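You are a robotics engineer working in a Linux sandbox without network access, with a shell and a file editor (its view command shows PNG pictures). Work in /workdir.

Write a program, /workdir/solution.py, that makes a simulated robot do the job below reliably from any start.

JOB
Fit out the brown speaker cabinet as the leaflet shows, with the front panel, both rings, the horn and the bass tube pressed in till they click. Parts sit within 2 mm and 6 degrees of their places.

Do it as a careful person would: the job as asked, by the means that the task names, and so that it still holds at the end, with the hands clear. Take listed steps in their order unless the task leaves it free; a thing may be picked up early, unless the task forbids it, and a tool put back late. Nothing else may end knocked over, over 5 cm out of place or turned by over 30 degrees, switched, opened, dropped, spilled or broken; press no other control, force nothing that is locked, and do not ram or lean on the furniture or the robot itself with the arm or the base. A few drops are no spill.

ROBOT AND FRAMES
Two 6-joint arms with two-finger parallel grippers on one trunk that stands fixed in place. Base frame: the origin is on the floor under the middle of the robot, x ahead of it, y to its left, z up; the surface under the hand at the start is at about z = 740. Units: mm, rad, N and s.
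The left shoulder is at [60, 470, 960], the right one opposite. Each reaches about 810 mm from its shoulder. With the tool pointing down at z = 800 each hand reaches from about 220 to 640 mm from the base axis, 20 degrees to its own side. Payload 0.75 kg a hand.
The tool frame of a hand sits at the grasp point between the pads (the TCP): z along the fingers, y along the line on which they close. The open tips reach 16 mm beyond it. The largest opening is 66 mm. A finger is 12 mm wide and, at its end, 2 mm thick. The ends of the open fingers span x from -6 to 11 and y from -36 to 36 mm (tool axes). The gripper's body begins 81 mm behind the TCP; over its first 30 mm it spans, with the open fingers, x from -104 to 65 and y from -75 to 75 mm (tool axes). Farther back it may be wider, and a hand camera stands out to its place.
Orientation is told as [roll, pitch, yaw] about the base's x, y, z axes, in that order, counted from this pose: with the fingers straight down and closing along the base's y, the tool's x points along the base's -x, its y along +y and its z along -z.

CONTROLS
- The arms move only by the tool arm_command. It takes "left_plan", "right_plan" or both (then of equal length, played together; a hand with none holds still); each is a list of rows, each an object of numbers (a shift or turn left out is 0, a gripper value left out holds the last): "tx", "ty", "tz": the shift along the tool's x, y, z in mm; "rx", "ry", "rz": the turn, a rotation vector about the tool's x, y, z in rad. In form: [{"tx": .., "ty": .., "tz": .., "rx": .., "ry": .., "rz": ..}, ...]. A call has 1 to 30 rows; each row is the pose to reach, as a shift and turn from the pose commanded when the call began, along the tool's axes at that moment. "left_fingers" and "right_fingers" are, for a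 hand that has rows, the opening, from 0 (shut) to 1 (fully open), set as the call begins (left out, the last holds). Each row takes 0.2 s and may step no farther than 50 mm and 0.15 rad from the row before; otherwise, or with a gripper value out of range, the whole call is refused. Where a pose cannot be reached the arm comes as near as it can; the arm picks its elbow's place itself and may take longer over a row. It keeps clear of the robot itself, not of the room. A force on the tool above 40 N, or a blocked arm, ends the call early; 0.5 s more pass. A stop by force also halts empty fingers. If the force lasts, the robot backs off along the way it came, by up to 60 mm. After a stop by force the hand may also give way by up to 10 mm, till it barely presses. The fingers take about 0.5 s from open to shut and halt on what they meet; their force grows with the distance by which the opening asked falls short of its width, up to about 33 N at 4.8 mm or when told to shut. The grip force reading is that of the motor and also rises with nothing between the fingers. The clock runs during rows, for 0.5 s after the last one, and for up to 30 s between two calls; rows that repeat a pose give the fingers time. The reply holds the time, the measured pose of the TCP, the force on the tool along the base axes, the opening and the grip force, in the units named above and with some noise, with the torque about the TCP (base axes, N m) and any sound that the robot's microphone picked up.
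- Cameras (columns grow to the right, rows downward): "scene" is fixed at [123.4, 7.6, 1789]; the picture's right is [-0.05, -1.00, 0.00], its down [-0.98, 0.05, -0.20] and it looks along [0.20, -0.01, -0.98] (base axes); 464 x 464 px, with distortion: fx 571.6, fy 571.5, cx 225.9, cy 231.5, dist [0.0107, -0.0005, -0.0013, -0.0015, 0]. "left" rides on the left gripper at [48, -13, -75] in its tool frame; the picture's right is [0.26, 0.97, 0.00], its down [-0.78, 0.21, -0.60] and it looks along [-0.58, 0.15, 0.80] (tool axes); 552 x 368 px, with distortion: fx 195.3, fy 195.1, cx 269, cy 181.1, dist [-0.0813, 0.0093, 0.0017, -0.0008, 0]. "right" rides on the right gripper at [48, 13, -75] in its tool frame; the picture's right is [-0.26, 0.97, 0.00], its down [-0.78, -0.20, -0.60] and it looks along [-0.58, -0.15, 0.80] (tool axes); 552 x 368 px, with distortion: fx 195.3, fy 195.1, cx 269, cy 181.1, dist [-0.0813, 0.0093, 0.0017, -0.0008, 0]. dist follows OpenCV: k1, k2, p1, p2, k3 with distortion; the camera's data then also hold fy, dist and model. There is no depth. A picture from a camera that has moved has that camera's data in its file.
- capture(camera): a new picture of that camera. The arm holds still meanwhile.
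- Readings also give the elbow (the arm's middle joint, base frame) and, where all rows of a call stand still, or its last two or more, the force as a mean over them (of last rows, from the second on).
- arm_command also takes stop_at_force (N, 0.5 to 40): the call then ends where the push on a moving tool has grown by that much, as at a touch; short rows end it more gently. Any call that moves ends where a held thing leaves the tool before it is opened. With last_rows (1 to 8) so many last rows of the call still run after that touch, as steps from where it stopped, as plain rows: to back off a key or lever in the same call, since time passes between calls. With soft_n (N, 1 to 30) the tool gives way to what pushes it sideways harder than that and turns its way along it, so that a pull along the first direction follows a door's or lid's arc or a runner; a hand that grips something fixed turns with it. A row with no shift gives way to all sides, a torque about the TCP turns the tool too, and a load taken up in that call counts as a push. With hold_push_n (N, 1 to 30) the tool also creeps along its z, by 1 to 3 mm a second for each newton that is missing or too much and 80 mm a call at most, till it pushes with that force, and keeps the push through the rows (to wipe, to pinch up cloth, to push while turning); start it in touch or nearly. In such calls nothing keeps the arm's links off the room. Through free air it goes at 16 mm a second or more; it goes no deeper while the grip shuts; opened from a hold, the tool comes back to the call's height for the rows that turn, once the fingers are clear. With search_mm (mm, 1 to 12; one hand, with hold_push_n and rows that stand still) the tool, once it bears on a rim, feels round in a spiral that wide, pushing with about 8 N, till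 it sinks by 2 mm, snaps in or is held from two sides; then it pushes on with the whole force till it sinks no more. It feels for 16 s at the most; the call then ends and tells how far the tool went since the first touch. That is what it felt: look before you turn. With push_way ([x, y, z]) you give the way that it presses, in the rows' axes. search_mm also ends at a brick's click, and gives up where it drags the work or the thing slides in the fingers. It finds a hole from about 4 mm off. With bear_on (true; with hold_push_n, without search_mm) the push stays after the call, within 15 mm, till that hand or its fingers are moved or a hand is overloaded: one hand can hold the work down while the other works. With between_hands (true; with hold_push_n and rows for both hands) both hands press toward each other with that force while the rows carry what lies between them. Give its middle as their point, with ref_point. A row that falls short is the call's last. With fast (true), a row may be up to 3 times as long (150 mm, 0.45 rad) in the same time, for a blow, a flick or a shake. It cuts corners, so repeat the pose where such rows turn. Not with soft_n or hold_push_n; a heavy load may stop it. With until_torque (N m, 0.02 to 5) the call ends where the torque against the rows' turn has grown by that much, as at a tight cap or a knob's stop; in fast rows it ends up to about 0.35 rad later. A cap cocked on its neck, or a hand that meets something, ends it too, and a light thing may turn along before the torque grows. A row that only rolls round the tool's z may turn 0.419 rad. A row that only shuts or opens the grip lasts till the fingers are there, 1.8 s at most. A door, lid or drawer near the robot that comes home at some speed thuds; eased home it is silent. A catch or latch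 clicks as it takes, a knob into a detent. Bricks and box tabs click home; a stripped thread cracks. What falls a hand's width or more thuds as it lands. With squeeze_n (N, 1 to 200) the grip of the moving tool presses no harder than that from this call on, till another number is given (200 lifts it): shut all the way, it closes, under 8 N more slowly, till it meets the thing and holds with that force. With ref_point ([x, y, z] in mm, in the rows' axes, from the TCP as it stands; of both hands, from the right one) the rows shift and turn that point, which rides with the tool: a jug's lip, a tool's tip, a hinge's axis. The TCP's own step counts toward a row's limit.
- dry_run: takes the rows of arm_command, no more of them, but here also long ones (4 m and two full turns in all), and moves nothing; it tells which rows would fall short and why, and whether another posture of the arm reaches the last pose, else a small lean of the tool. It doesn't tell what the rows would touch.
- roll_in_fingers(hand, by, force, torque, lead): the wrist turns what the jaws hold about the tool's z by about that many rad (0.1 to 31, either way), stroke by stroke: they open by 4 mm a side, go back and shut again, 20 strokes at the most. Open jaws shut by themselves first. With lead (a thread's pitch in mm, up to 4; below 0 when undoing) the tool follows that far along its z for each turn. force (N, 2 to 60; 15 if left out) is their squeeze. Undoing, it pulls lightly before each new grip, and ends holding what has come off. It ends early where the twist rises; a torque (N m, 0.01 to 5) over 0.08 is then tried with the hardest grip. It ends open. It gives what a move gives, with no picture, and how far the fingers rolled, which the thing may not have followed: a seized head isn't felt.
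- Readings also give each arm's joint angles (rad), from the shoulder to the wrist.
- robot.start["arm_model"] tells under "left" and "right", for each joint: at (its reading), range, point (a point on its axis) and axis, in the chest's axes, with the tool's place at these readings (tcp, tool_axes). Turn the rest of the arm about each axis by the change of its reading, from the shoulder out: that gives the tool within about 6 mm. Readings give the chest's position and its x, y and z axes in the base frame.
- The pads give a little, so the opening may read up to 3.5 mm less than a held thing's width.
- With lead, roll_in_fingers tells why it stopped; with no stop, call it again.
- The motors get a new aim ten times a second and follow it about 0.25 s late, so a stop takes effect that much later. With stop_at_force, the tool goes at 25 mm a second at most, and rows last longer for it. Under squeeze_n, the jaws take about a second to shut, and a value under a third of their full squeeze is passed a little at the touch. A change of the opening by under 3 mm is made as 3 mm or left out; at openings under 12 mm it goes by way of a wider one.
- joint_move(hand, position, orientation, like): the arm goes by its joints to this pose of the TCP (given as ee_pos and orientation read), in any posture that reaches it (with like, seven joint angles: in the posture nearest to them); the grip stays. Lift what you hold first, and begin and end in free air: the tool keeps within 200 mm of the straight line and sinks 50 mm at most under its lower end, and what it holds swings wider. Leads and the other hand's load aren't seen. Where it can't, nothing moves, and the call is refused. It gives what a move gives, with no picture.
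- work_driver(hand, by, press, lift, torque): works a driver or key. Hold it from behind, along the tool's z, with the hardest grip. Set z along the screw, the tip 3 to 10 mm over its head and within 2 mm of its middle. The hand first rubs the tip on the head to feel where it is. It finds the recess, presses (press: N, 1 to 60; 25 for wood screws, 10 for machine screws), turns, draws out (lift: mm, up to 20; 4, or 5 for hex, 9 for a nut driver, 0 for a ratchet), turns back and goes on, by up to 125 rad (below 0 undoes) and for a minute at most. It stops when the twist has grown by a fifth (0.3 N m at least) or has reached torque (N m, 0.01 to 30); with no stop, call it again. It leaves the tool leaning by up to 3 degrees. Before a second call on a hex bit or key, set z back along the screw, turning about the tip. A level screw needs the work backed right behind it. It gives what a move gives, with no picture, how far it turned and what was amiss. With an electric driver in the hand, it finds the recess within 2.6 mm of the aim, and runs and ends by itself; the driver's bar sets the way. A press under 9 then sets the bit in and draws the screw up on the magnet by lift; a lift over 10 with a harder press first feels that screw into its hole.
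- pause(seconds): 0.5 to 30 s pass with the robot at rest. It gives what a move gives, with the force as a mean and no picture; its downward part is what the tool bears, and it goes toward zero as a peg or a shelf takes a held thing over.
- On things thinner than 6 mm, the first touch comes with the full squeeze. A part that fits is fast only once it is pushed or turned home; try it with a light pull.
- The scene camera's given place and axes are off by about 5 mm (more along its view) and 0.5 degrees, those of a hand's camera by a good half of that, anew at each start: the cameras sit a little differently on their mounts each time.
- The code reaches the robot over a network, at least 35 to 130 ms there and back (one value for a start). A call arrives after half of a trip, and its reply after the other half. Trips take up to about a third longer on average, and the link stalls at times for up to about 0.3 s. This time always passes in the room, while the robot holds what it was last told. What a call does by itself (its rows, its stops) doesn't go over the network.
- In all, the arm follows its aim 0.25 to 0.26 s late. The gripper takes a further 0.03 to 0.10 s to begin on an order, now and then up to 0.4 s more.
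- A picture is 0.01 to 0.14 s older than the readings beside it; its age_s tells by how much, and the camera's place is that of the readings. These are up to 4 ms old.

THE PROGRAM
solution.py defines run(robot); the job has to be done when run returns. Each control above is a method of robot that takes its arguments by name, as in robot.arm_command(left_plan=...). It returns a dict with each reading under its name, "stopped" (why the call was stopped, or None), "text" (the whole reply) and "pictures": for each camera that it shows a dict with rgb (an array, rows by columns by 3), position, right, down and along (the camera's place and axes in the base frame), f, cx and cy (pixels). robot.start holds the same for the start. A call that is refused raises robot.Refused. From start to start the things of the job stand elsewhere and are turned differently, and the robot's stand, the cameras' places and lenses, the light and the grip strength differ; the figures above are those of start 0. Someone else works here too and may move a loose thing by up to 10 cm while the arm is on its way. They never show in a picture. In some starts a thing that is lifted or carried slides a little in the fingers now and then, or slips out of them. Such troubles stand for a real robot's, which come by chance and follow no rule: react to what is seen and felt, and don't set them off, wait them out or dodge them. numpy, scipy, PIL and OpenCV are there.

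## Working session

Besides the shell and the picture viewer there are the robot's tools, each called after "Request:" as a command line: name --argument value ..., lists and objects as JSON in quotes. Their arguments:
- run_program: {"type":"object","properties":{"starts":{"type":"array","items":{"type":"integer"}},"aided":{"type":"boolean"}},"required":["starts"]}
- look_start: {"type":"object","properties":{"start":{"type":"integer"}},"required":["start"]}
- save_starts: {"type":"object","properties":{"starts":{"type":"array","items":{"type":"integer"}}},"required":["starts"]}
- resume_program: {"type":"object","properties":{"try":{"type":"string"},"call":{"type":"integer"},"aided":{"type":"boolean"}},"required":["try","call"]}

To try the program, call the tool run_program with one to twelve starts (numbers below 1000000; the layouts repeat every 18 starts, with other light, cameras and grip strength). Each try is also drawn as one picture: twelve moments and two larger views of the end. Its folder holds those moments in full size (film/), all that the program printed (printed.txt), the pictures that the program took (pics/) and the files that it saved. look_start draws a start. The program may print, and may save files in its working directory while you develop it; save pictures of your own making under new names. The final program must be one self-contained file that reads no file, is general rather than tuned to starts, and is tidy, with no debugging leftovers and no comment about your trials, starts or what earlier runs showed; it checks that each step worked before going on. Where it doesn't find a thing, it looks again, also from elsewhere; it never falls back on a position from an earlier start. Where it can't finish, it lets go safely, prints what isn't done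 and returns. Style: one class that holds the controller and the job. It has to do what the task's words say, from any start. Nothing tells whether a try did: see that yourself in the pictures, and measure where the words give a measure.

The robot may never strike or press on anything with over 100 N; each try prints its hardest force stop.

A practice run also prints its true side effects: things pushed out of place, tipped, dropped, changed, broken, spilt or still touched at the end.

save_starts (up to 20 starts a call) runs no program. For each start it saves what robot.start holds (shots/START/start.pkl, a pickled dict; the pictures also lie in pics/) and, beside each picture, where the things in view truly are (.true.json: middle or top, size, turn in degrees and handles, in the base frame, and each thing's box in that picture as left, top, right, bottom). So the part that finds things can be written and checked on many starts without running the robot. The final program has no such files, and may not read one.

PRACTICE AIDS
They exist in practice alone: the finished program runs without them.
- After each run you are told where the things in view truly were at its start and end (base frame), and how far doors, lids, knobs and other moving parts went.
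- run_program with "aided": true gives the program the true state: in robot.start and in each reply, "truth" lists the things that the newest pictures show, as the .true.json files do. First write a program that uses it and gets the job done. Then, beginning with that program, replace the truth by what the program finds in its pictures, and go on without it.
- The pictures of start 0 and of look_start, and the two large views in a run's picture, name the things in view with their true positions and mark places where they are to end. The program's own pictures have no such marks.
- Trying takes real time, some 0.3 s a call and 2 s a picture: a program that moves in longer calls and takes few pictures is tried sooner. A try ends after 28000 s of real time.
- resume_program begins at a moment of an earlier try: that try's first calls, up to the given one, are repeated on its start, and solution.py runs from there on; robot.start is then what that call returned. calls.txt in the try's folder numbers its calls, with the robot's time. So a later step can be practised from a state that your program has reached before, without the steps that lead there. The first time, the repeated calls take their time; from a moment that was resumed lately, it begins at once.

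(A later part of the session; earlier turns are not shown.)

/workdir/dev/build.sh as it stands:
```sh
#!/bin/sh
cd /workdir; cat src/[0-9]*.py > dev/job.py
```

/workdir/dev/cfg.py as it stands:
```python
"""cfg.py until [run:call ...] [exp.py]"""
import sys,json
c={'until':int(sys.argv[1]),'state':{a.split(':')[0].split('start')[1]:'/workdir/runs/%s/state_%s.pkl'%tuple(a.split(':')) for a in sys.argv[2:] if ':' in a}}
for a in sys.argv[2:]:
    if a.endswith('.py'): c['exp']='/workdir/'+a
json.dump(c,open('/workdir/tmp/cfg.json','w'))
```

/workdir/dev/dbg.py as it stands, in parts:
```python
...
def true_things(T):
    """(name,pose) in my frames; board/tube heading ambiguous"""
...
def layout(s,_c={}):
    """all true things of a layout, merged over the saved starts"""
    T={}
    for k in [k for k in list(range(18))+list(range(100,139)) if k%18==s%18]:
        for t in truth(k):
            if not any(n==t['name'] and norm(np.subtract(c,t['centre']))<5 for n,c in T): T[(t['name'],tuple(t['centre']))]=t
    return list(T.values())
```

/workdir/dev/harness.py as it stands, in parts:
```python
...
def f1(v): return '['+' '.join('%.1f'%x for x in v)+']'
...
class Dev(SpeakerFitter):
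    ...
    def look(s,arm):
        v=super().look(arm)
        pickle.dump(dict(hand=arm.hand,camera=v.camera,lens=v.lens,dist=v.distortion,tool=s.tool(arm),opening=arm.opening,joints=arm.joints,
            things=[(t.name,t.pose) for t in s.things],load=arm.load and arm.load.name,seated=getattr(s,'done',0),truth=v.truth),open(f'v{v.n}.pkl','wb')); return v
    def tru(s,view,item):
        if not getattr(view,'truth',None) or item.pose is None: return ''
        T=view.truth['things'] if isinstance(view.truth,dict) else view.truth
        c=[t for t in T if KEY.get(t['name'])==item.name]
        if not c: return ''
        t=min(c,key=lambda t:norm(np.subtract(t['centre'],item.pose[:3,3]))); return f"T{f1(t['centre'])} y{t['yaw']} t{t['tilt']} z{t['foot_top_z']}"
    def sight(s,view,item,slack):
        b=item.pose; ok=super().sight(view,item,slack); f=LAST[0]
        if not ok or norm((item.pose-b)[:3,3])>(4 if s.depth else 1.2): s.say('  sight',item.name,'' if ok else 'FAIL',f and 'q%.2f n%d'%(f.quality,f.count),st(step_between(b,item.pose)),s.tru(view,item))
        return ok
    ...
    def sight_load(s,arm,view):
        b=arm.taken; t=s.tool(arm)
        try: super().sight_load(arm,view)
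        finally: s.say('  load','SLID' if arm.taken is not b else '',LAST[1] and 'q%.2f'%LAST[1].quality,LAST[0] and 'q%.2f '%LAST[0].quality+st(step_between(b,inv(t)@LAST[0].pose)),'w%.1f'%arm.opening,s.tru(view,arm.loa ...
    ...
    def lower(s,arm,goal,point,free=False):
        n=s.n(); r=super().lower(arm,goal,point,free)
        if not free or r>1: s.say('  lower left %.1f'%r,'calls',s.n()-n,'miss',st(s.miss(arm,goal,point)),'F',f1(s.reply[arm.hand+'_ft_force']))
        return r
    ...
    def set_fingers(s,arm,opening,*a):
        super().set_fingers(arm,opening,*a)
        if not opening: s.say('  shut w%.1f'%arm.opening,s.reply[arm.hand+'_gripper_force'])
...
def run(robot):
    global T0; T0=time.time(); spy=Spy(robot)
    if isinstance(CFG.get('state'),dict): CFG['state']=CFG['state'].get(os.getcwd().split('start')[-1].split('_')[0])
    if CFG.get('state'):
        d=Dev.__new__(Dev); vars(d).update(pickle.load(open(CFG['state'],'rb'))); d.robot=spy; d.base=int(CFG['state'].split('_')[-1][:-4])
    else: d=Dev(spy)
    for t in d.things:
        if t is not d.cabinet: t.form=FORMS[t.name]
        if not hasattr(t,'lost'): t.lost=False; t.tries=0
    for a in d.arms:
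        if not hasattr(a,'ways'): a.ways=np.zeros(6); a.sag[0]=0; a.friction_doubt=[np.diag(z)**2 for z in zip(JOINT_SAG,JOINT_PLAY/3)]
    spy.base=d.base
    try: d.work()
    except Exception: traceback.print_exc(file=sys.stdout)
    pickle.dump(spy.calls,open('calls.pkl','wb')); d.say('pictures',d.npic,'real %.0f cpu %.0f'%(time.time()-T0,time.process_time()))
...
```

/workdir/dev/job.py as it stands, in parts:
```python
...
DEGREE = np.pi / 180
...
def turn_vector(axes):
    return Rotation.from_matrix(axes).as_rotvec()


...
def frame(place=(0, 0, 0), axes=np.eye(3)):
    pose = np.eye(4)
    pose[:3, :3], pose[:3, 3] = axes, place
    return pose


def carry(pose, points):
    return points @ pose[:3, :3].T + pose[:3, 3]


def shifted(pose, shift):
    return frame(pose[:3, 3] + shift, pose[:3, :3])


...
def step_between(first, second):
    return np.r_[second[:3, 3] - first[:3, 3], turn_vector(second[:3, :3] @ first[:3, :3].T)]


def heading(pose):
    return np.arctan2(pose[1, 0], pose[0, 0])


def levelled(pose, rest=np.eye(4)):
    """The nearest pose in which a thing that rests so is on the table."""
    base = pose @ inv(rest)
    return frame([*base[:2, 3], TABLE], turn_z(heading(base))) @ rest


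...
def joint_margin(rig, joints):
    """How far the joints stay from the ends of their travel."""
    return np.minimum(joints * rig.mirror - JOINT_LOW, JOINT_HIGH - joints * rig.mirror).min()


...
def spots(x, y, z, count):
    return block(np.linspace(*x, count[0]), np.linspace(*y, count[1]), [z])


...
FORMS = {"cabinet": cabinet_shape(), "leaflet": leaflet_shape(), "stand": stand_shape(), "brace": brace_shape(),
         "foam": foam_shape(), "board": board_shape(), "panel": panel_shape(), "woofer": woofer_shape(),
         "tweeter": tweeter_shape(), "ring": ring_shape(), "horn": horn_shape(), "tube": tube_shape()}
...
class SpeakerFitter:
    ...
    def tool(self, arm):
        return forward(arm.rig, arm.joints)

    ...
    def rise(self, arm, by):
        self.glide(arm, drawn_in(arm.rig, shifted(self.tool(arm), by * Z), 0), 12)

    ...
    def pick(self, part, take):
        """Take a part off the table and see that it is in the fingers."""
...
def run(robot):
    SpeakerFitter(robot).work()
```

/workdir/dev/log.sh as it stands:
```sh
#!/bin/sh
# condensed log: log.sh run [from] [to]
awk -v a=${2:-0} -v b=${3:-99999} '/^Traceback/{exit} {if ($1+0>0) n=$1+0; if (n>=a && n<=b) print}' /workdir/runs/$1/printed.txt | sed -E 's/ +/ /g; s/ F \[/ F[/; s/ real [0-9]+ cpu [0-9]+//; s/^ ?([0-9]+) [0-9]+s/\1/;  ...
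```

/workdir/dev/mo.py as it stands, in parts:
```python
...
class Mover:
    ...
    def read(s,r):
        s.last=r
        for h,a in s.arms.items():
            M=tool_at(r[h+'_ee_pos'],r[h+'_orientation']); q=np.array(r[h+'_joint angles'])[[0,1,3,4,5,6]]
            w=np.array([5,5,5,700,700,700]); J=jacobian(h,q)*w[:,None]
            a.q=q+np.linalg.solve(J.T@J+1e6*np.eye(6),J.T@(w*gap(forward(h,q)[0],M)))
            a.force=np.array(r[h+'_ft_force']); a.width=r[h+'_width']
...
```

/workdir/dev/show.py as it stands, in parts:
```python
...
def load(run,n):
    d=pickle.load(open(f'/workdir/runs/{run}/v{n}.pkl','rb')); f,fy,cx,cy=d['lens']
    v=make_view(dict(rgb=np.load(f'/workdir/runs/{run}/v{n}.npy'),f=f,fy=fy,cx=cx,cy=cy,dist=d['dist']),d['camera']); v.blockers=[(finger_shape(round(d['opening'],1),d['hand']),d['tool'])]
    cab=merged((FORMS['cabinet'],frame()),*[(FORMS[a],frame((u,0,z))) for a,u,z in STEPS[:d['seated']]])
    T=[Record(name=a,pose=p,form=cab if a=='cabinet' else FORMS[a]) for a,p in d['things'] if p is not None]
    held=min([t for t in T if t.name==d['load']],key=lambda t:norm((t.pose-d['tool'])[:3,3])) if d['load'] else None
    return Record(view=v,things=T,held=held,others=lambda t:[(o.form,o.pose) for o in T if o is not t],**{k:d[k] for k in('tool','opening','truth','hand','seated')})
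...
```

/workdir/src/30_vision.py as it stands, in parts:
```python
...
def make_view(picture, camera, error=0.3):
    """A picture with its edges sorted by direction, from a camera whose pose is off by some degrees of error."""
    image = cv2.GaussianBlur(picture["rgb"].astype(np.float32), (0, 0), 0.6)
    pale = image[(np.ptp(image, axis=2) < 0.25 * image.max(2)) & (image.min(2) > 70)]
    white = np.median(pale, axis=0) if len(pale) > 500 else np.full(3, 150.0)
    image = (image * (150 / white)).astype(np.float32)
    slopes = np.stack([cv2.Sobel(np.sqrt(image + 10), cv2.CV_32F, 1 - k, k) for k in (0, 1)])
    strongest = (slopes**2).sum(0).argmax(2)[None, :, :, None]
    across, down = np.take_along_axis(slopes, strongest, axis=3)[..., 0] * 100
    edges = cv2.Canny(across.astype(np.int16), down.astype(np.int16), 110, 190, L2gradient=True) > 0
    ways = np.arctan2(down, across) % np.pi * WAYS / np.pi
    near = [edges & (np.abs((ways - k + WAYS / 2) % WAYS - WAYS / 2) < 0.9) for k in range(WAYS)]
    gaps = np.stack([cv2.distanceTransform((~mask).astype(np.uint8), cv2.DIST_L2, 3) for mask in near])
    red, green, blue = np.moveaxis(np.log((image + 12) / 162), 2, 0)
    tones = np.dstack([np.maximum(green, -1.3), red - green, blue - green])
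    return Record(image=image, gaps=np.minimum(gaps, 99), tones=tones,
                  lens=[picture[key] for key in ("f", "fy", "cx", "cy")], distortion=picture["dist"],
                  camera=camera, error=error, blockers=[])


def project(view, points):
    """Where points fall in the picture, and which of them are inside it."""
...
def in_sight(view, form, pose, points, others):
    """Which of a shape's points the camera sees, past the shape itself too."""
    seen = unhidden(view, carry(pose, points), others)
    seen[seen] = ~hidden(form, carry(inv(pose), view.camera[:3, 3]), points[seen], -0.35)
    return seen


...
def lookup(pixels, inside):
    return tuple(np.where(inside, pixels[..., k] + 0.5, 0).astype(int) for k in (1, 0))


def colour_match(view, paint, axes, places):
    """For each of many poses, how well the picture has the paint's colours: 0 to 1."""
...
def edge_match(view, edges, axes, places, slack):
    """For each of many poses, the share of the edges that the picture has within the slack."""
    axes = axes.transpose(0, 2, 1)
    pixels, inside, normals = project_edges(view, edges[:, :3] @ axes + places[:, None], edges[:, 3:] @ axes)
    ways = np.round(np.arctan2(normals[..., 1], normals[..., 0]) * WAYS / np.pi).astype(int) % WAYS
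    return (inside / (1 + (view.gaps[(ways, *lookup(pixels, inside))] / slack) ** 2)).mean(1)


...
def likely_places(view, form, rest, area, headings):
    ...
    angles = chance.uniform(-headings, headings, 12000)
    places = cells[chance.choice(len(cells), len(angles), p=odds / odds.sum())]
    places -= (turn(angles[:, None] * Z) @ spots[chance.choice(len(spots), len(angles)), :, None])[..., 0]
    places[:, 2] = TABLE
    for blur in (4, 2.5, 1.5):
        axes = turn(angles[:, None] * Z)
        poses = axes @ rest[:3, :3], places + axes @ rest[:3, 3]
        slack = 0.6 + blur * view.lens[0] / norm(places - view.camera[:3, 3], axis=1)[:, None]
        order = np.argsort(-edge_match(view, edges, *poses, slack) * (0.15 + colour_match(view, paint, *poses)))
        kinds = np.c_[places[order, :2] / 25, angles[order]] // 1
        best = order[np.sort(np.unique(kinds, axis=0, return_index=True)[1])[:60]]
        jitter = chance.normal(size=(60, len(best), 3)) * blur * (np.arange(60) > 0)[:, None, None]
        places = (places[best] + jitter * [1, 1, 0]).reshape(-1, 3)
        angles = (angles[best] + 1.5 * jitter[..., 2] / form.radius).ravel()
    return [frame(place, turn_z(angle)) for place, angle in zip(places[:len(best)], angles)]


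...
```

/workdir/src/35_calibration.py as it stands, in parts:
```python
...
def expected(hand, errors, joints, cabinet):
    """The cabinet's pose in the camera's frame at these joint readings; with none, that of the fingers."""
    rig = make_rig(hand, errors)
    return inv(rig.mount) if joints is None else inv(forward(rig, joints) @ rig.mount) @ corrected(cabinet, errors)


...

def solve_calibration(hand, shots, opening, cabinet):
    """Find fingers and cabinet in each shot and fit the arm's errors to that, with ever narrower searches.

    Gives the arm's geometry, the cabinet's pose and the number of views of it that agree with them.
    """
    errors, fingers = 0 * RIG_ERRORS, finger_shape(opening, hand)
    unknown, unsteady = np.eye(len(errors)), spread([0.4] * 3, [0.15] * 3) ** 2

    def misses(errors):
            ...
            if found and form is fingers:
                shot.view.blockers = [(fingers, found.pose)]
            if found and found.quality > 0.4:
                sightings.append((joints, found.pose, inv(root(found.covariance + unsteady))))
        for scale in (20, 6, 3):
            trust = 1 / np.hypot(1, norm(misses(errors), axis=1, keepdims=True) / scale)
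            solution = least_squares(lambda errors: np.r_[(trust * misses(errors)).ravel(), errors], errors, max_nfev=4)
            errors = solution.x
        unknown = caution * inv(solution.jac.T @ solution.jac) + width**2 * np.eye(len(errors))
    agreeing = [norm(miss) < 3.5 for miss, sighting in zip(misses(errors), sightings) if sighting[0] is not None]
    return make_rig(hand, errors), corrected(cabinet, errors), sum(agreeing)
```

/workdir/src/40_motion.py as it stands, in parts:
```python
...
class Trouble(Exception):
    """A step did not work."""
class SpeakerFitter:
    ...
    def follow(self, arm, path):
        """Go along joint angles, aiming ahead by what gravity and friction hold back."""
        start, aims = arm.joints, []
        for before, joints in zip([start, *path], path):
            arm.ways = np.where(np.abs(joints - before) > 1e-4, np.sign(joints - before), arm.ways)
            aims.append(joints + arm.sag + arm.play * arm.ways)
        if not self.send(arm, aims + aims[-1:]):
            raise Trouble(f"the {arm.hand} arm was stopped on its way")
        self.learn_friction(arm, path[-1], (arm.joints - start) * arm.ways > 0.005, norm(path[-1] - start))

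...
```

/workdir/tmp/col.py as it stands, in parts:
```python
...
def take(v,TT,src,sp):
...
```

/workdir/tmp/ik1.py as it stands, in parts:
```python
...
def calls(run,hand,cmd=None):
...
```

View /workdir/tmp/a.png

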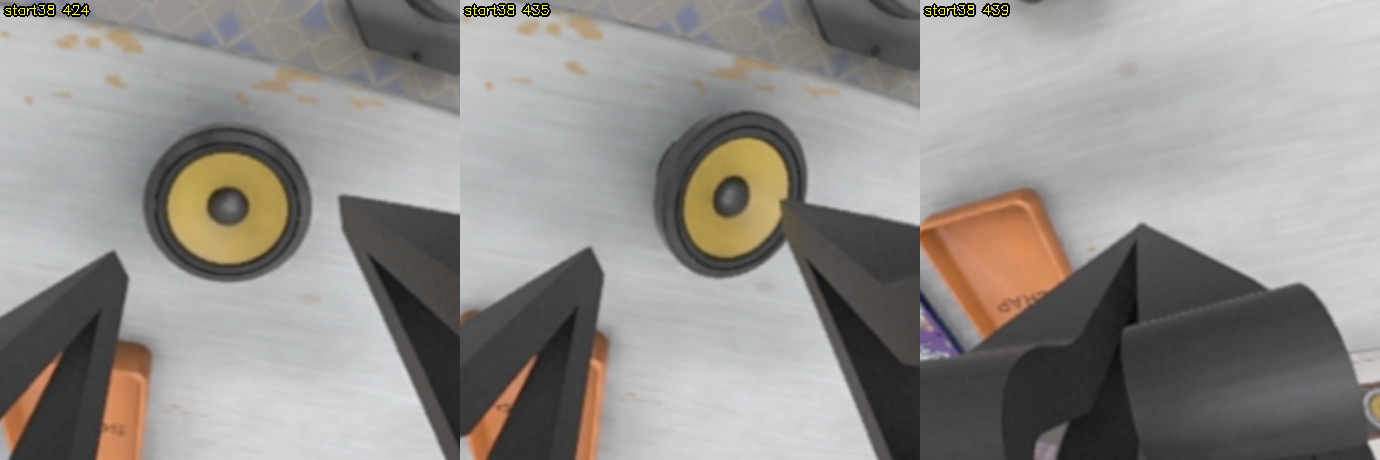

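```bash
cd /workdir/dev; sh log.sh 036_start47 0 130 | head -60; ls ../runs/036_start47 | grep -E '^v[0-9]{1,2}\.' | tr '\n' ' '; cat vs.py | head -50
```

```text
Trying again: the right camera's views of the cabinet don't agree.
43 calibrated right [414.8 -201.3 740] [612.3 -79.4 740]
Trying again: the left camera's views of the cabinet don't agree.
90 calibrated left [414.2 -201.2 740] [612.3 -79.4 740]
96 seek panel 5 [499.6 -346.2 -0.5]
96 seek rack 5 [478 41.2 8.4]
96 seek foam 5 [398.5 122.1 81.7]
96 seek board 5 [363.1 24.2 -176.4]
96 seek woofer 5 [365.5 -469 -16.9]
96 seek woofer 5 [541.6 -436.4 12.8]
96 seek ring 5 [345.8 -115.7 6.1]
96 seek ring 5 [443.5 -119.6 -6.3]
96 seek horn 5 [560.4 -129.2 -32.7]
96 seek tweeter 5 [657.7 -430.6 -18.6]
96 seek tube 5 [543.1 138.5 91.9]
96 edge 294.8383081225991
96 STATE 0 brace
96 plan brace 4.5 right w6 tilt 24 drop 0 seat (0s)
96 plan brace 8.6 left w6 tilt 12 drop 0 relay [326.8 -28] (1s)
102 sight brace q0.83 n159 [1.8 1.2 -0.6][0.5 0.1 -0.1] T[451 40 768] y-81 t0 z[745, 792]
109 lower left -0.3 calls 3 miss [2.9 2.4 0.3][0.3 -0.1 -0.2] F[1.8 1.4 1.5]
110 shut w4.9 31.7
112 load SLID q0.70 q0.86 [-0.2 0.5 -0.6][-0.7 -0.6 -0.3] w4.9 T[449 38 788] y-81 t1 z[764, 811]
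114 load q0.83 q0.83 [0 -0.1 0.2][0.1 -0.1 0.3] w4.9 T[475 -204 860] y-94 t0 z[836, 884]
118 load q0.82 q0.83 [0.1 -0.1 -0.1][0.1 0.5 0.2] w4.9 T[477 -204 836] y-94 t0 z[812, 860]
121 lined up 6 [-0.4 0.4 -0.4][0 0.2 0] F[1.4 -1.1 1.1]
v11.npy v13.npy v16.npy v20.npy v23.npy v26.npy v29.npy v31.npy v33.npy v36.npy v40.npy v43.npy v45.npy v45.pkl v47.npy v47.pkl v49.npy v49.pkl v53.npy v55.npy v57.npy v59.npy v6.npy v62.npy v64.npy v66.npy v69.npy v71.npy v73.npy v75.npy v78.npy v80.npy v82.npy v84.npy v87.npy v9.npy v90.npy v93.npy v93.pkl v96.npy v96.pkl """views of runs, with the camera put in the cabinet's frame"""
from show import *
from meas import crop,mfit
import re
def cabviews(runs,test,refit=True):
    out=[]
    for run in runs:
        for f in sorted(glob.glob(f'/workdir/runs/{run}/v*.pkl'),key=lambda f:int(re.findall(r'v(\d+)\.pkl',f)[0])):
            n=int(re.findall(r'v(\d+)\.pkl',f)[0]); raw=pickle.load(open(f,'rb')); raw=Record(**raw,n=n,dist_=norm(raw['camera'][:3,3]-raw['things'][0][1][:3,3]))
            if not test(raw): continue
            d=load(run,n); cab=d.things[0]; v=d.view; P=cab.pose
            if refit:
                r=find(v,cab.form,levelled(P),spread([3,3,2],[.5,.5,1.5]),d.others(cab))
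                if not r or r.quality<.45 or r.count<150: continue
                P=r.pose; v.q=r.quality; v.count=r.count
            v.camera=inv(P)@v.camera; v.blockers=[(a,inv(P)@b) for a,b in v.blockers+([(d.held.form,d.held.pose)] if d.held else [])]; v.n=n; v.run=run; v.seated=d.seated; v.cab=cab.form; out.append(v)
    return out
```

```bash
cd /workdir/dev; python3 - <<'E'
import numpy as np,cv2
ims=[np.load(f'/workdir/runs/036_start47/v{n}.npy')[:,:,::-1] for n in (6,9,11,13,16,20)]
cv2.imwrite('/workdir/tmp/a.png',np.vstack([np.hstack(ims[:3]),np.hstack(ims[3:])])); print('ok')
E
```

```text
ok
```

View /workdir/tmp/a.png

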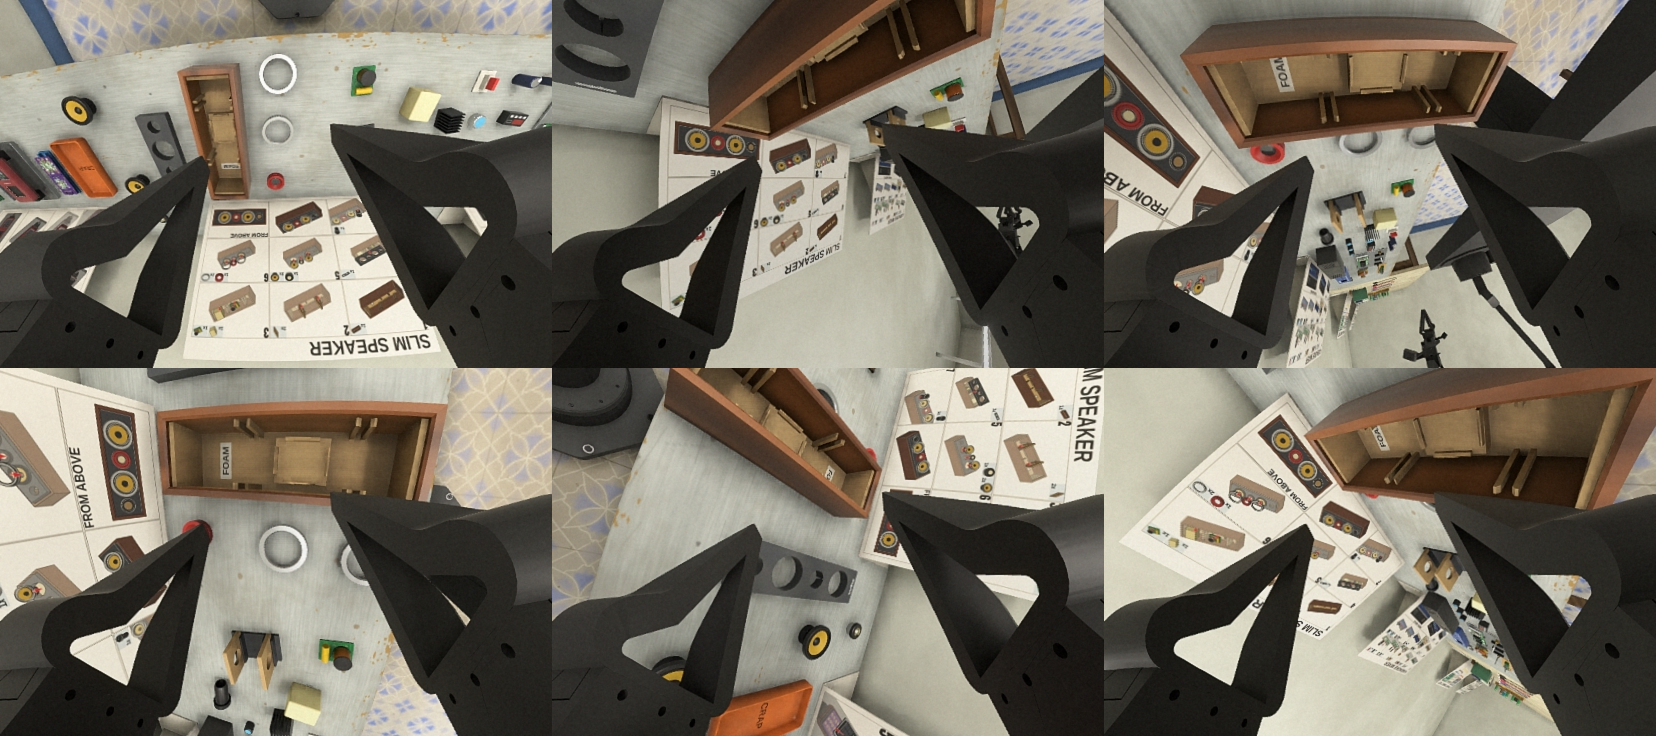

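```bash
cd /workdir; python3 - <<'E'
import re
p='src/35_calibration.py'; s=open(p).read()
s=s.replace('''def solve_calibration(hand''','''def label_end(views):
    """+1 if the pale label lies where the cabinet's shape has it, -1 if at the other end.

    The views come with the cabinet's pose in each.
    """
    ends = [], []
    for (view, pose), k in product(views, (0, 1)):
        points = spots((66, 77), (-19, 19), 8.4, (4, 12)) * [1 - 2 * k, 1, 1]
        points = points[in_sight(view, FORMS["cabinet"], pose, points, ())]
        ends[k].extend(view.tones[lookup(*project(view, carry(pose, points)))] @ [0, -1, 1])
    return -1 if all(ends) and np.mean(ends[1]) > np.mean(ends[0]) else 1


def solve_calibration(hand''')
s=s.replace('''        unknown = caution * inv(solution.jac.T @ solution.jac) + width**2 * np.eye(len(errors))
''','''        unknown = caution * inv(solution.jac.T @ solution.jac) + width**2 * np.eye(len(errors))
        way = label_end([(shot.view, expected(hand, errors, shot.joints, cabinet)) for shot in used])
        cabinet = cabinet * [way, way, 1, 1]
''')
open(p,'w').write(s)
p='src/30_vision.py'; s=open(p).read()
s=s.replace('''    return Record(image=image, gaps=np.minimum(gaps, 99), tones=tones,''','''    return Record(image=image, gaps=np.minimum(4 * gaps + 0.5, 255).astype(np.uint8), tones=tones.astype(np.float16),''')
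s=s.replace('''(view.gaps[(ways, *lookup(pixels, inside))] / slack) ** 2''','''(view.gaps[(ways, *lookup(pixels, inside))] / (4 * slack)) ** 2''')
s=s.replace('''        order = np.argsort(-edge_match(view, edges, *poses, slack) * (0.15 + colour_match(view, paint, *poses)))
''','''        scores = [edge_match(view, edges, *batch) * (0.15 + colour_match(view, paint, *batch[:2]))
                  for batch in zip(*(np.array_split(values, 12) for values in (*poses, slack)))]
        order = np.argsort(-np.concatenate(scores))
''')
open(p,'w').write(s)
E
sh dev/build.sh; cat > dev/t_cal.py <<'E'
from dbg import *
import sys,os,job,re
from multiprocessing import Pool
def shots_of(run):
    C=pickle.load(open(f'/workdir/runs/{run}/calls.pkl','rb')); out={}; lens={}
    for f in glob.glob(f'/workdir/runs/{run}/v*.pkl'):
        d=pickle.load(open(f,'rb')); lens[d['hand']]=d
    groups=[]; last=None
    for n,(name,kw,r) in enumerate(C[:110],1):
        if name!='capture': last=r if 'clock' in r else last; continue
        h=kw['camera']
        if os.path.exists(f'/workdir/runs/{run}/v{n}.pkl'): continue
        f,fy,cx,cy=lens[h]['lens']; v=make_view(dict(rgb=np.load(f'/workdir/runs/{run}/v{n}.npy'),f=f,fy=fy,cx=cx,cy=cy,dist=lens[h]['dist']),np.eye(4))
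        out.setdefault(h,[]).append(Record(view=v,joints=np.array(last[h+'_joint angles'])[[0,1,3,4,5,6]],n=n))
    return out
def one(run):
    S=shots_of(run); s=int(run.split('start')[1]); cab=dict(true_things(layout(s)))['cabinet']; txt=[]
    for h,shots in S.items():
        shots=shots[:7]
        for flip in (1,-1):
            log=[]; le=job.label_end
            def spy(views):
                ends=[],[]
                for (view,pose),k in product(views,(0,1)):
                    p=spots((66,77),(-19,19),8.4,(4,12))*[1-2*k,1,1]; p=p[in_sight(view,FORMS['cabinet'],pose,p,())]
                    ends[k].extend(view.tones[lookup(*project(view,carry(pose,p)))]@[0,-1,1])
                log.append('%.2f(%d)'%(np.mean(ends[0])-np.mean(ends[1]),min(map(len,ends))) if all(ends) else '-'); return le(views)
            job.label_end=spy; t=time.process_time()
            rig,c,ag=solve_calibration(h,shots,66,shifted(cab,[8,-8,0])*[flip,flip,1,1]); job.label_end=le
            txt.append(f"{run} {h} {flip} n{len(shots)} agree {ag} head {heading(c@inv(cab))/DEGREE:.1f} {' '.join(log)} {time.process_time()-t:.0f}s")
    return '\n'.join(txt)
if __name__=='__main__':
    with Pool(2) as P:
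        for r in P.imap(one,sys.argv[1:]): print(r,flush=True)
E
cd dev; export OMP_NUM_THREADS=1; python3 t_cal.py 036_start47 036_start38 036_start39 036_start40 036_start45 036_start48
```

```text
036_start47 right 1 n7 agree 3 head -0.3 0.29(44) 0.18(217) 0.18(214) 0.18(214) 5s
036_start47 right -1 n7 agree 2 head -0.2 -0.29(47) 0.18(214) 0.18(208) 0.18(208) 6s
036_start47 left 1 n7 agree 6 head -0.9 - 0.29(24) 0.29(28) 0.29(28) 3s
036_start47 left -1 n7 agree 6 head -0.8 - -0.29(28) 0.29(28) 0.29(28) 3s
036_start38 right 1 n7 agree 7 head 0.4 0.30(25) 0.32(189) 0.32(189) 0.32(189) 4s
036_start38 right -1 n7 agree 7 head 0.3 -0.32(36) 0.32(189) 0.32(189) 0.32(189) 4s
036_start38 left 1 n7 agree 6 head 1.4 - 0.30(184) 0.31(184) 0.31(184) 5s
036_start38 left -1 n7 agree 6 head 1.4 - -0.31(187) 0.31(184) 0.31(184) 5s
036_start39 right 1 n7 agree 7 head -0.3 - 0.31(189) 0.31(188) 0.31(188) 4s
036_start39 right -1 n7 agree 7 head -0.3 - -0.30(200) 0.31(189) 0.31(189) 4s
036_start39 left 1 n7 agree 7 head 1.5 - 0.30(193) 0.30(193) 0.30(193) 5s
036_start39 left -1 n7 agree 7 head 1.5 - -0.30(194) 0.30(193) 0.30(193) 5s
036_start40 right 1 n7 agree 7 head 0.2 0.31(48) 0.31(215) 0.32(215) 0.32(215) 5s
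036_start40 right -1 n7 agree 7 head 0.2 -0.30(48) 0.31(208) 0.32(209) 0.32(208) 5s
036_start40 left 1 n7 agree 7 head -0.9 - 0.34(28) 0.34(28) 0.34(28) 3s
036_start40 left -1 n7 agree 7 head -0.9 - -0.34(28) 0.34(28) 0.34(28) 3s
036_start45 right 1 n7 agree 2 head 0.8 0.32(48) 0.07(135) 0.07(130) 0.07(126) 6s
036_start45 right -1 n7 agree 1 head 0.8 -0.31(48) 0.08(136) 0.07(130) 0.07(125) 6s
036_start45 left 1 n7 agree 7 head 0.0 - 0.30(48) 0.30(48) 0.30(48) 4s
036_start45 left -1 n7 agree 7 head 0.0 - -0.30(48) 0.30(48) 0.30(48) 4s
036_start48 right 1 n7 agree 7 head -0.2 0.27(48) 0.30(233) 0.30(233) 0.30(233) 5s
036_start48 right -1 n7 agree 7 head -0.2 -0.27(48) 0.30(233) 0.30(233) 0.30(233) 4s
036_start48 left 1 n7 agree 7 head -0.6 - 0.27(44) 0.27(44) 0.27(44) 3s
036_start48 left -1 n7 agree 7 head -0.6 - -0.27(36) 0.27(48) 0.27(48) 3s
```

```bash
cd /workdir/dev; sh log.sh 036_start39 | grep -n -m1 foam; sh log.sh 036_start39 | awk '/STATE 2 foam/{f=1} f' | head -50; echo; sh log.sh 036_start48 | awk '/STATE 2 foam/{f=1} f' | head -60
```

```text
5:59 seek foam 6 [300.2 264.3 174.1]
195 STATE 2 foam
195 plan foam 14.8 left w38 tilt 24 drop 11 seat (1s)
203 sight foam FAIL q0.05 n82 [0 0 0][0 0 0] T[350 280 758] y-99 t0 z[740, 776]
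203 seek foam 1 [351.6 276.9 -9.5]
Trying again: the foam wasn't where it had been seen.
203 STATE again
203 plan foam 14.8 left w38 tilt 24 drop 11 seat (1s)
207 sight foam q0.92 n124 [-1.1 -1 -0.1][-0.7 0.2 0.1] T[350 280 758] y-99 t0 z[740, 776]
216 lower left 0.1 calls 4 miss [1.2 -0.4 -0.1][0.1 0 0.3] F[-0.5 0 1.6]
217 shut w31.9 9.0
219 load SLID q0.65 q0.77 [0.2 -0.6 -1.8][0.8 3.1 -0.4] w30.1 T[350 278 783] y-100 t0 z[765, 801]
222 load q0.64 q0.65 [-0.1 -0.1 0.1][0.5 -0.5 -0.3] w30.1 T[500 -8 845] y-91 t2 z[826, 863]
234 load SLID q0.66 q0.74 [-3.1 -0.2 1.2][0.2 -7.1 0.5] w30.1 T[499 -11 785] y-92 t2 z[766, 804]
241 load SLID q0.59 q0.75 [2.1 0 -3.4][-3.6 18 -4.1] w30.1 T[497 -6 782] y-91 t5 z[762, 802]
248 lower left 8 calls 7 miss [-3.8 -0.6 -8][0 -0.2 -0.2] F[1.7 1.6 9.9]
250 sight cabinet FAIL q0.37 n98 [0 0 0][0 0 0] T[432 -4 771] y-90 t0 z[740, 802]
250 load SLID q0.58 q0.98 [3.2 0.6 -0.2][-2.5 5.9 -1.7] w29.5 T[497 -8 780] y-96 t5 z[759, 800]
253 lower left 9.8 calls 3 miss [4.7 5.1 -9.8][0.6 -0.7 0.8] F[-9 2.8 13.4]
259 sight cabinet FAIL q0.31 n73 [0 0 0][0 0 0] T[436 -2 771] y-92 t0 z[740, 802]
259 load SLID q0.25 q0.96 [3.3 -0.2 3.6][0.5 6.2 0] w29.3 T[499 -8 780] y-98 t1 z[761, 798]
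262 lower left 8.8 calls 3 miss [1.5 3.1 -8.8][0 1.4 -0.5] F[2.6 -4.5 8.5]
263 lined up 40 [3.2 -3.7 -7.1][-0.7 -0.6 0.2] F[-5.5 -0.9 5.8]
266 lower left 8.2 calls 3 miss [1.2 8.5 -8.2][0.5 0.4 0.5] F[-0.5 -3.7 13.3]
Trying again: the foam catches on its way in.
270 plan foam 12.6 left w38 tilt 24 drop 11 seat (1s)
272 sight cabinet q0.70 n629 [11.3 14 0.5][0.1 0.4 2.9] T[439 6 771] y-89 t0 z[740, 802]
272 load SLID q0.12 q0.53 [6.8 0.5 0.5][3.4 1.4 1.7] w29.3 T[501 1 838] y-98 t2 z[819, 857]
285 sight cabinet FAIL q0.30 n84 [0 0 0][0 0 0] T[441 13 771] y-86 t0 z[740, 802]
285 load q0.07 q0.19 [-0.7 0.4 -2.4][-1.1 -0.1 -1.5] w29.3 T[512 18 788] y-92 t18 z[763, 813]
Trying again: the foam isn't seen in the fingers.
287 plan foam 12.2 left w38 tilt 24 drop 11 seat (1s)
289 sight cabinet q0.80 n474 [2.1 6.4 -0.2][-0.1 0 2.5] T[441 13 771] y-86 t0 z[740, 802]
289 load SLID q0.12 q0.45 [-0.6 0.8 -9.9][2.4 3.7 2.8] w29.3 T[513 21 851] y-91 t18 z[827, 876]
303 lower left 3.9 calls 13 miss [-2.3 2.3 -3.9][0.3 0.4 0.2] F[-3.8 3.9 8.2]
304 sight cabinet q0.66 n49 [0.9 0.3 -0.9][0 -0.2 0.1] T[441 13 771] y-86 t0 z[740, 802]
304 load SLID q0.29 q0.57 [-0.5 0.1 -0.2][0.1 2.3 0.9] w29.3 T[514 18 785] y-86 t14 z[762, 809]
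307 lower left 15.3 calls 3 miss [-2.5 2.8 -15.3][0.7 0.8 -0.4] F[4.8 -4.2 10.2]
311 lower left 6.3 calls 3 miss [-1 1.7 -6.3][1.1 0.4 0.6] F[-6.6 4.8 12.5]
312 sight cabinet q0.68 n42 [-0.3 2.2 0.7][-0.1 0 2] T[441 16 771] y-85 t0 z[740, 802]
312 load SLID q0.44 q0.52 [-0.1 0 0][0.7 0.5 -1] w28.3 T[513 20 786] y-86 t12 z[763, 809]
315 lower left 14.1 calls 3 miss [-0.8 0.2 -14.1][0.8 0.3 -0.9] F[-5.8 7.2 19.6]
315 lined up 25 [-0.8 0.2 -14.1][0.8 0.3 -0.9] F[-5.8 7.2 19.6]
318 lower left 14.2 calls 3 miss [-0.8 0.7 -14.2][1.1 0.3 -0.5] F[-4.9 6.5 23.9]
Trying again: the foam catches on its way in.
322 plan foam 11.9 left w38 tilt 24 drop 11 seat (1s)
324 sight cabinet q0.80 n395 [-4 5.7 0.1][0.3 0.1 1.8] T[438 21 771] y-82 t0 z[740, 802]
324 load q0.39 q0.44 [3.5 -0.2 -5.4][-2 -2.5 -1.1] w28.8 T[516 32 835] y-83 t15 z[812, 859]
340 sight cabinet FAIL q0.36 n42 [0 0 0][0 0 0] T[438 28 771] y-79 t0 z[740, 802]
340 load SLID q0.59 q0.70 [-2.4 -0.2 1][-0.4 12.8 -0.6] w29 T[506 40 782] y-83 t63 z[752, 812]
345 lower left 24.9 calls 5 miss [-1.3 2.9 -24.9][0.8 0.2 0.6] F[-8.9 -0.8 23.5]

246 STATE 2 foam
246 plan foam 21.4 left w48 tilt 6 drop 0 relay [465.1 60] (1s)
260 lower left -0.6 calls 2 miss [0.8 -0.8 0.6][0.2 0 0.2] F[-1.7 1.4 1.1]
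261 shut w41.5 5.4
263 load q0.47 q0.49 [-0.3 -0.6 0.4][0.6 -1 0] w38 T[466 163 781] y170 t0 z[763, 799]
265 load q0.59 q0.62 [0 0 -0.4][0.7 -0.9 0.3] w38 T[461 59 798] y-150 t2 z[779, 817]
273 lower left 0.1 calls 3 miss [-0.6 -0.6 -0.1][-0.2 0.3 0] F[-4.8 3.9 5.7]
276 STATE again
276 plan foam 14.2 right w38 tilt 24 drop 11 seat (1s)
292 lower left -1.3 calls 3 miss [0.6 0.4 1.3][0.1 -0.1 0.1] F[-1.8 -2.1 1.6]
293 shut w31.9 5.6
295 load q0.65 q0.67 [0.5 0.1 0.7][-0.3 0.8 -0.4] w29.3 T[461 57 777] y-150 t0 z[759, 796]
300 load q0.65 q0.68 [2.7 -0.1 1][0.2 4.4 0.2] w29.3 T[555 -103 858] y-88 t1 z[839, 876]
312 sight cabinet q0.72 n401 [0.5 -0.8 1.1][-0.2 -0.1 0] T[481 -106 771] y-88 t0 z[740, 802]
312 load q0.77 q0.83 [2.4 -0.1 0.1][-0.1 3.1 0.4] w29.3 T[552 -103 785] y-89 t1 z[766, 804]
315 lined up 14 [-0.2 0.5 0.7][0 0 0.2] F[-0.3 -0.2 1.1]
315 lower left -0.7 calls 0 miss [-0.2 0.5 0.7][0 0 0.2] F[-0.3 -0.2 1.1]
318 sight cabinet q0.67 n582 [-1.3 -0.4 -1.1][-0.1 0.4 0] T[480 -106 771] y-89 t0 z[740, 802]
318 seated q0.96 n83 q0.95 [-5.3 -0.1 0.1][0 -0.7 -0.9] T[547 -104 766] y-89 t0 z[748, 784]
Trying again: the foam isn't home.
318 STATE again
318 plan foam inf (0s)
Trying again: no way is found to bring the foam to its place.
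318 STATE again
318 plan foam inf (0s)
Trying again: no way is found to bring the foam to its place.
318 STATE again
318 plan foam inf (0s)
Trying again: no way is found to bring the foam to its place.
318 STATE again
318 plan foam inf (0s)
Trying again: no way is found to bring the foam to its place.
318 STATE again
318 plan foam inf (0s)
```

```bash
cd /workdir; cat > tmp/e9.py <<'E'
def work(s):
    part=[t for t in s.things if t.name=='foam'][0]
    plan=s.plan(part,frame((71.6,0,8.1))); take=plan.take; arm=take.arm; turned=inv(part.pose)@take.pose; home=take.pose
    s.say=lambda *a: None
    for k in range(15):
        take.pose=part.pose@turned; s.pick(part,take)
        goal=shifted(home,11*Z)@inv(arm.grip); s.lower(arm,goal,arm.grip[:3,3],True); v=s.look(arm); s.sight_load(arm,v); b=part.pose; T0=s.tru(v,part); w=[arm.opening]; t0=s.tool(arm)
        arm.load=None; kind=k%5
        if kind==0: s.set_fingers(arm,41)
        if kind==1:
            for o in (32.5,36,39.5): s.set_fingers(arm,o); w.append(arm.opening)
        if kind==2: s.set_fingers(arm,0,1); w.append(arm.opening); s.set_fingers(arm,40,1)
        if kind==3: s.set_fingers(arm,39)
        if kind==4: s.set_fingers(arm,35.5); w.append(arm.opening); s.set_fingers(arm,39)
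        w.append(arm.opening); part.pose=levelled(b); v=s.look(arm); ok=s.sight(v,part,4); d=step_between(b,part.pose); R=levelled(b)[:3,:3]
        print(kind,f1(w),ok,f1(d[:3]@R),f1(d[3:]@R/DEGREE),'tool',f1(step_between(t0,s.tool(arm))[:3]@R),'held',f1(turn_vector(R.T@b[:3,:3])/DEGREE),T0[:26],s.tru(v,part)[:22],flush=True)
        s.rise(arm,30)
Dev.work=work
E
sed -i 's/except Exception: traceback.print_exc(file=sys.stdout)/except Trouble as e: print("GAVE UP",e)\n    except Exception: print(traceback.format_exc()[-700:])/' dev/harness.py
python3 dev/cfg.py 12 036_start48:276 tmp/e9.py; ls runs/036_start48/state*
```

```text
runs/036_start48/state_170.pkl
runs/036_start48/state_203.pkl
runs/036_start48/state_246.pkl
runs/036_start48/state_276.pkl
runs/036_start48/state_318.pkl
runs/036_start48/state_62.pkl
```

Request:
resume_program --try "036_start48" --call 276 --aided true

```text
start 48: the program ran to its end; ended at 601 s after 35 calls; force stops 0; side effects: sp cabinet is still touched; picture: runs/037_start48/film.png
truly, at the start (base frame, mm): brown speaker cabinet middle [481.0, -108.0, 771.0], turned -88.0 degrees; green crossover board middle [402.0, 191.0, 751.0], turned -170.0 degrees; foam block middle [467.0, 162.0, 758.0], turned 171.0 degrees; cabinet brace middle [547.0, 88.0, 768.0], turned -87.0 degrees; cabinet brace middle [595.0, 91.0, 768.0], turned -87.0 degrees; woofer middle [457.0, -327.0, 756.0], turned -6.0 degrees; woofer middle [546.0, -290.0, 756.0], turned -149.0 degrees; tweeter middle [648.0, -357.0, 752.0], turned -68.0 degrees; grey front panel middle [518.0, -205.0, 748.0], turned -92.0 degrees; silver trim ring middle [391.0, -12.0, 745.0], turned -1.0 degrees; silver trim ring middle [489.0, 4.0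, 745.0], turned -65.0 degrees; red tweeter horn middle [570.0, -14.0, 747.0], turned -77.0 degrees; black bass tube middle [407.0, 72.0, 754.0], turned -3.0 degrees; brace stand middle [571.0, 89.0, 748.0], turned -87.0 degrees; black heat sink middle [475.0, 295.0, 758.0], turned -82.0 degrees; red fuse middle [410.0, 345.0, 756.0], turned -90.0 degrees
truly, at the end (base frame, mm): brown speaker cabinet middle [475.0, -108.0, 771.0], turned -87.0 degrees; green crossover board middle [402.0, 191.0, 751.0], turned -170.0 degrees; foam block middle [465.0, 57.0, 758.0], turned -151.0 degrees; cabinet brace middle [409.0, -111.0, 771.0], turned -87.0 degrees; cabinet brace middle [510.0, -107.0, 771.0], turned -88.0 degrees; woofer middle [457.0, -327.0, 756.0], turned -6.0 degrees; woofer middle [546.0, -290.0, 756.0], turned -149.0 degrees; tweeter middle [648.0, -357.0, 752.0], turned -68.0 degrees; grey front panel middle [518.0, -205.0, 748.0], turned -92.0 degrees; silver trim ring middle [391.0, -12.0, 745.0], turned -1.0 degrees; silver trim ring middle [489.0, 4.0, 745.0], turned -65.0 degrees; red tweeter horn middle [570.0, -14.0, 747.0], turned -77.0 degrees; black bass tube middle [407.0, 72.0, 754.0], turned -3.0 degrees; brace stand middle [571.0, 89.0, 748.0], turned -87.0 degrees; speaker leaflet middle [723.0, -79.0, 887.0], turned -93.0 degrees; fuse stand middle [410.0, 345.0, 746.0], turned -90.0 degrees
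 276   538s plan foam 14.2 right w38 tilt 24 drop 11 seat (1s)
0 [29.0 41.2] True [0.6 -1.5 -11.6] [0.5 -0.1 -0.6] tool [0.0 1.6 -0.1] held [-0.5 0.2 0.0] T[464.0 56.0 769.0] y-151. T[465.0 57.0 758.0] y-
[310]  right hand out of reach, approached as far as the arm can: row 12 (row 12: joint 2 at its end (1 is at the shoulder); short by 4.0 mm and 0.0 rad)
GAVE UP the right arm was stopped on its way
```

```bash
cd /workdir/dev; python3 - <<'E'
from dbg import *
C=pickle.load(open('/workdir/runs/037_start48/calls.pkl','rb'))
for n,(name,kw,r) in enumerate(C,277):
    if name!='capture' and n>298: print(n,len(kw.get('right_plan',[])),r['right_ee_pos'],r['right_orientation'],r['right_ft_force'],r['right_joint angles'],r['right_width'])
kw=C[-2][1] if C[-1][0]=='joint_move' else C[-1][1]
print(np.array([list(r.values()) for r in kw['right_plan']]))
E
ls ../runs/037_start48/film
```

```text
299 1 [460.8, 48.8, 789.5] [0.08, 0.416, -2.513] [4.6, 7.8, -1.8] [0.979, 1.087, 0.0, 0.737, -0.264, 0.967, -2.663] 29.0
300 1 [459.5, 48.3, 786.2] [0.077, 0.417, -2.517] [5.1, 8.4, -2.3] [0.979, 1.086, 0.0, 0.75, -0.264, 0.951, -2.658] 29.0
302 1 [458.2, 47.5, 786.2] [0.08, 0.41, -2.517] [0.1, 0.2, -1.2] [0.981, 1.086, 0.0, 0.75, -0.264, 0.96, -2.656] 41.2
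304 6 [456.7, 47.0, 814.6] [0.078, 0.405, -2.524] [0.5, 2.4, -1.8] [0.983, 1.04, 0.0, 0.74, -0.253, 1.019, -2.667] 41.2
305 22 [422.5, -8.7, 845.4] [-0.012, 0.075, 2.308] [-3.9, -6.1, -0.5] [0.93, 1.028, 0.0, 0.607, -0.077, 1.508, -1.374] 41.2
306 22 [371.6, -66.1, 854.2] [0.002, 0.444, 0.592] [-1.9, -1.9, 0.9] [0.867, 1.077, 0.0, 0.545, 0.127, 1.946, 0.295] 41.2
307 2 [373.1, -65.3, 844.3] [0.0, 0.442, 0.59] [-5.3, -5.8, 0.3] [0.867, 1.094, 0.0, 0.543, 0.126, 1.929, 0.295] 41.2
308 1 [373.4, -64.7, 843.4] [0.0, 0.442, 0.59] [-5.7, -7.3, 0.1] [0.867, 1.1, 0.0, 0.536, 0.126, 1.93, 0.295] 48.1
310 15 [380.3, -57.4, 807.6] [-0.009, 0.435, 0.567] [-4.0, -6.3, 3.9] [0.867, 1.239, 0.0, 0.374, 0.124, 1.948, 0.318] 48.4
311 0 [374.5, -64.8, 808.4] [-0.014, 0.441, 0.56] [3.2, 4.1, 8.2] [0.866, 1.141, 0.0, 0.567, 0.12, 1.859, 0.311] 47.8
[[ -0.76  -0.18   0.23   0.01   0.01   0.01]
 [ -7.04   1.74  -0.92   0.     0.01   0.01]
 [ -8.98   2.05   1.82   0.     0.01   0.01]
 [-11.36   5.47   5.86   0.01   0.     0.01]
 [-13.64   5.72   9.87   0.01   0.     0.01]
 [-15.99   5.98  14.06   0.01   0.     0.01]
 [-18.3    6.23  18.25   0.01   0.     0.01]
 [-20.47   6.47  22.26   0.     0.     0.01]
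 [-22.43   6.68  25.93   0.     0.     0.02]
 [-24.13   6.86  29.17   0.     0.     0.02]
 [-25.53   7.01  31.85   0.     0.     0.02]
 [-26.58   7.12  33.89   0.     0.     0.02]
 [-27.24   7.19  35.19   0.     0.     0.02]
 [-27.48   7.22  35.65   0.     0.     0.02]
 [-27.48   7.22  35.65   0.     0.     0.02]]
00_0s.png
01_34s.png
02_54s.png
03_87s.png
04_121s.png
05_150s.png
06_230s.png
07_271s.png
08_341s.png
09_432s.png
10_510s.png
11_601s.png
```

View /workdir/runs/037_start48/film.png

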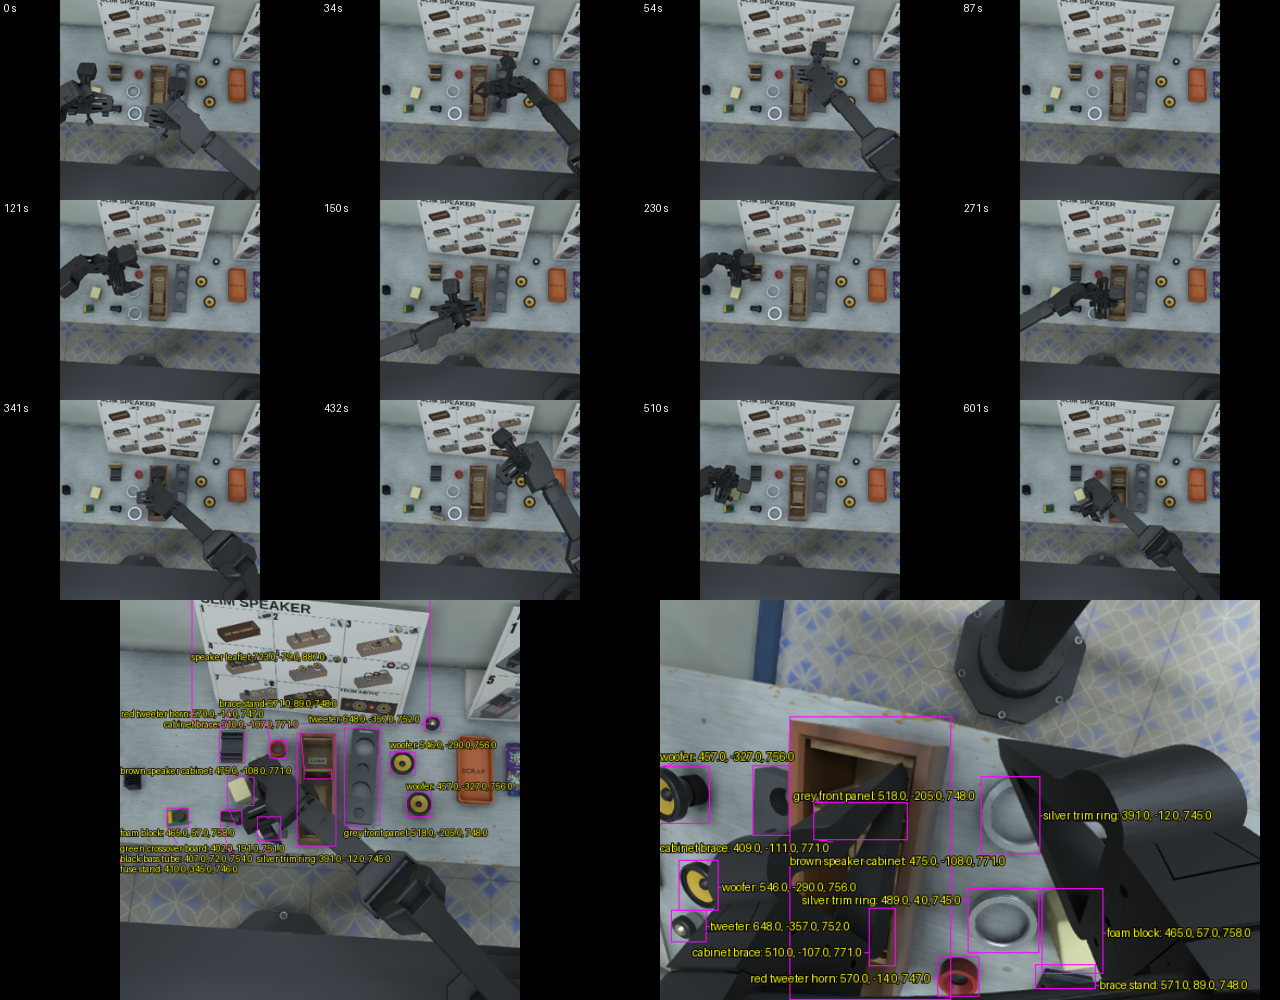

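```bash
cd /workdir; python3 - <<'E'
p='src/40_motion.py'; s=open(p).read()
s=s.replace('''        start, aims = arm.joints, []
''','''        start, aims = arm.joints, []
        if joint_margin(arm.rig, path[-1]) < -0.1:
            raise Trouble(f"the {arm.hand} arm can't reach that far")
''')
open(p,'w').write(s)
E
sh dev/build.sh; sed -i 's/take.pose=part.pose@turned; s.pick(part,take)/take.pose=part.pose if k else home; s.pick(part,take)/' tmp/e9.py
```

```text
(no output)
```

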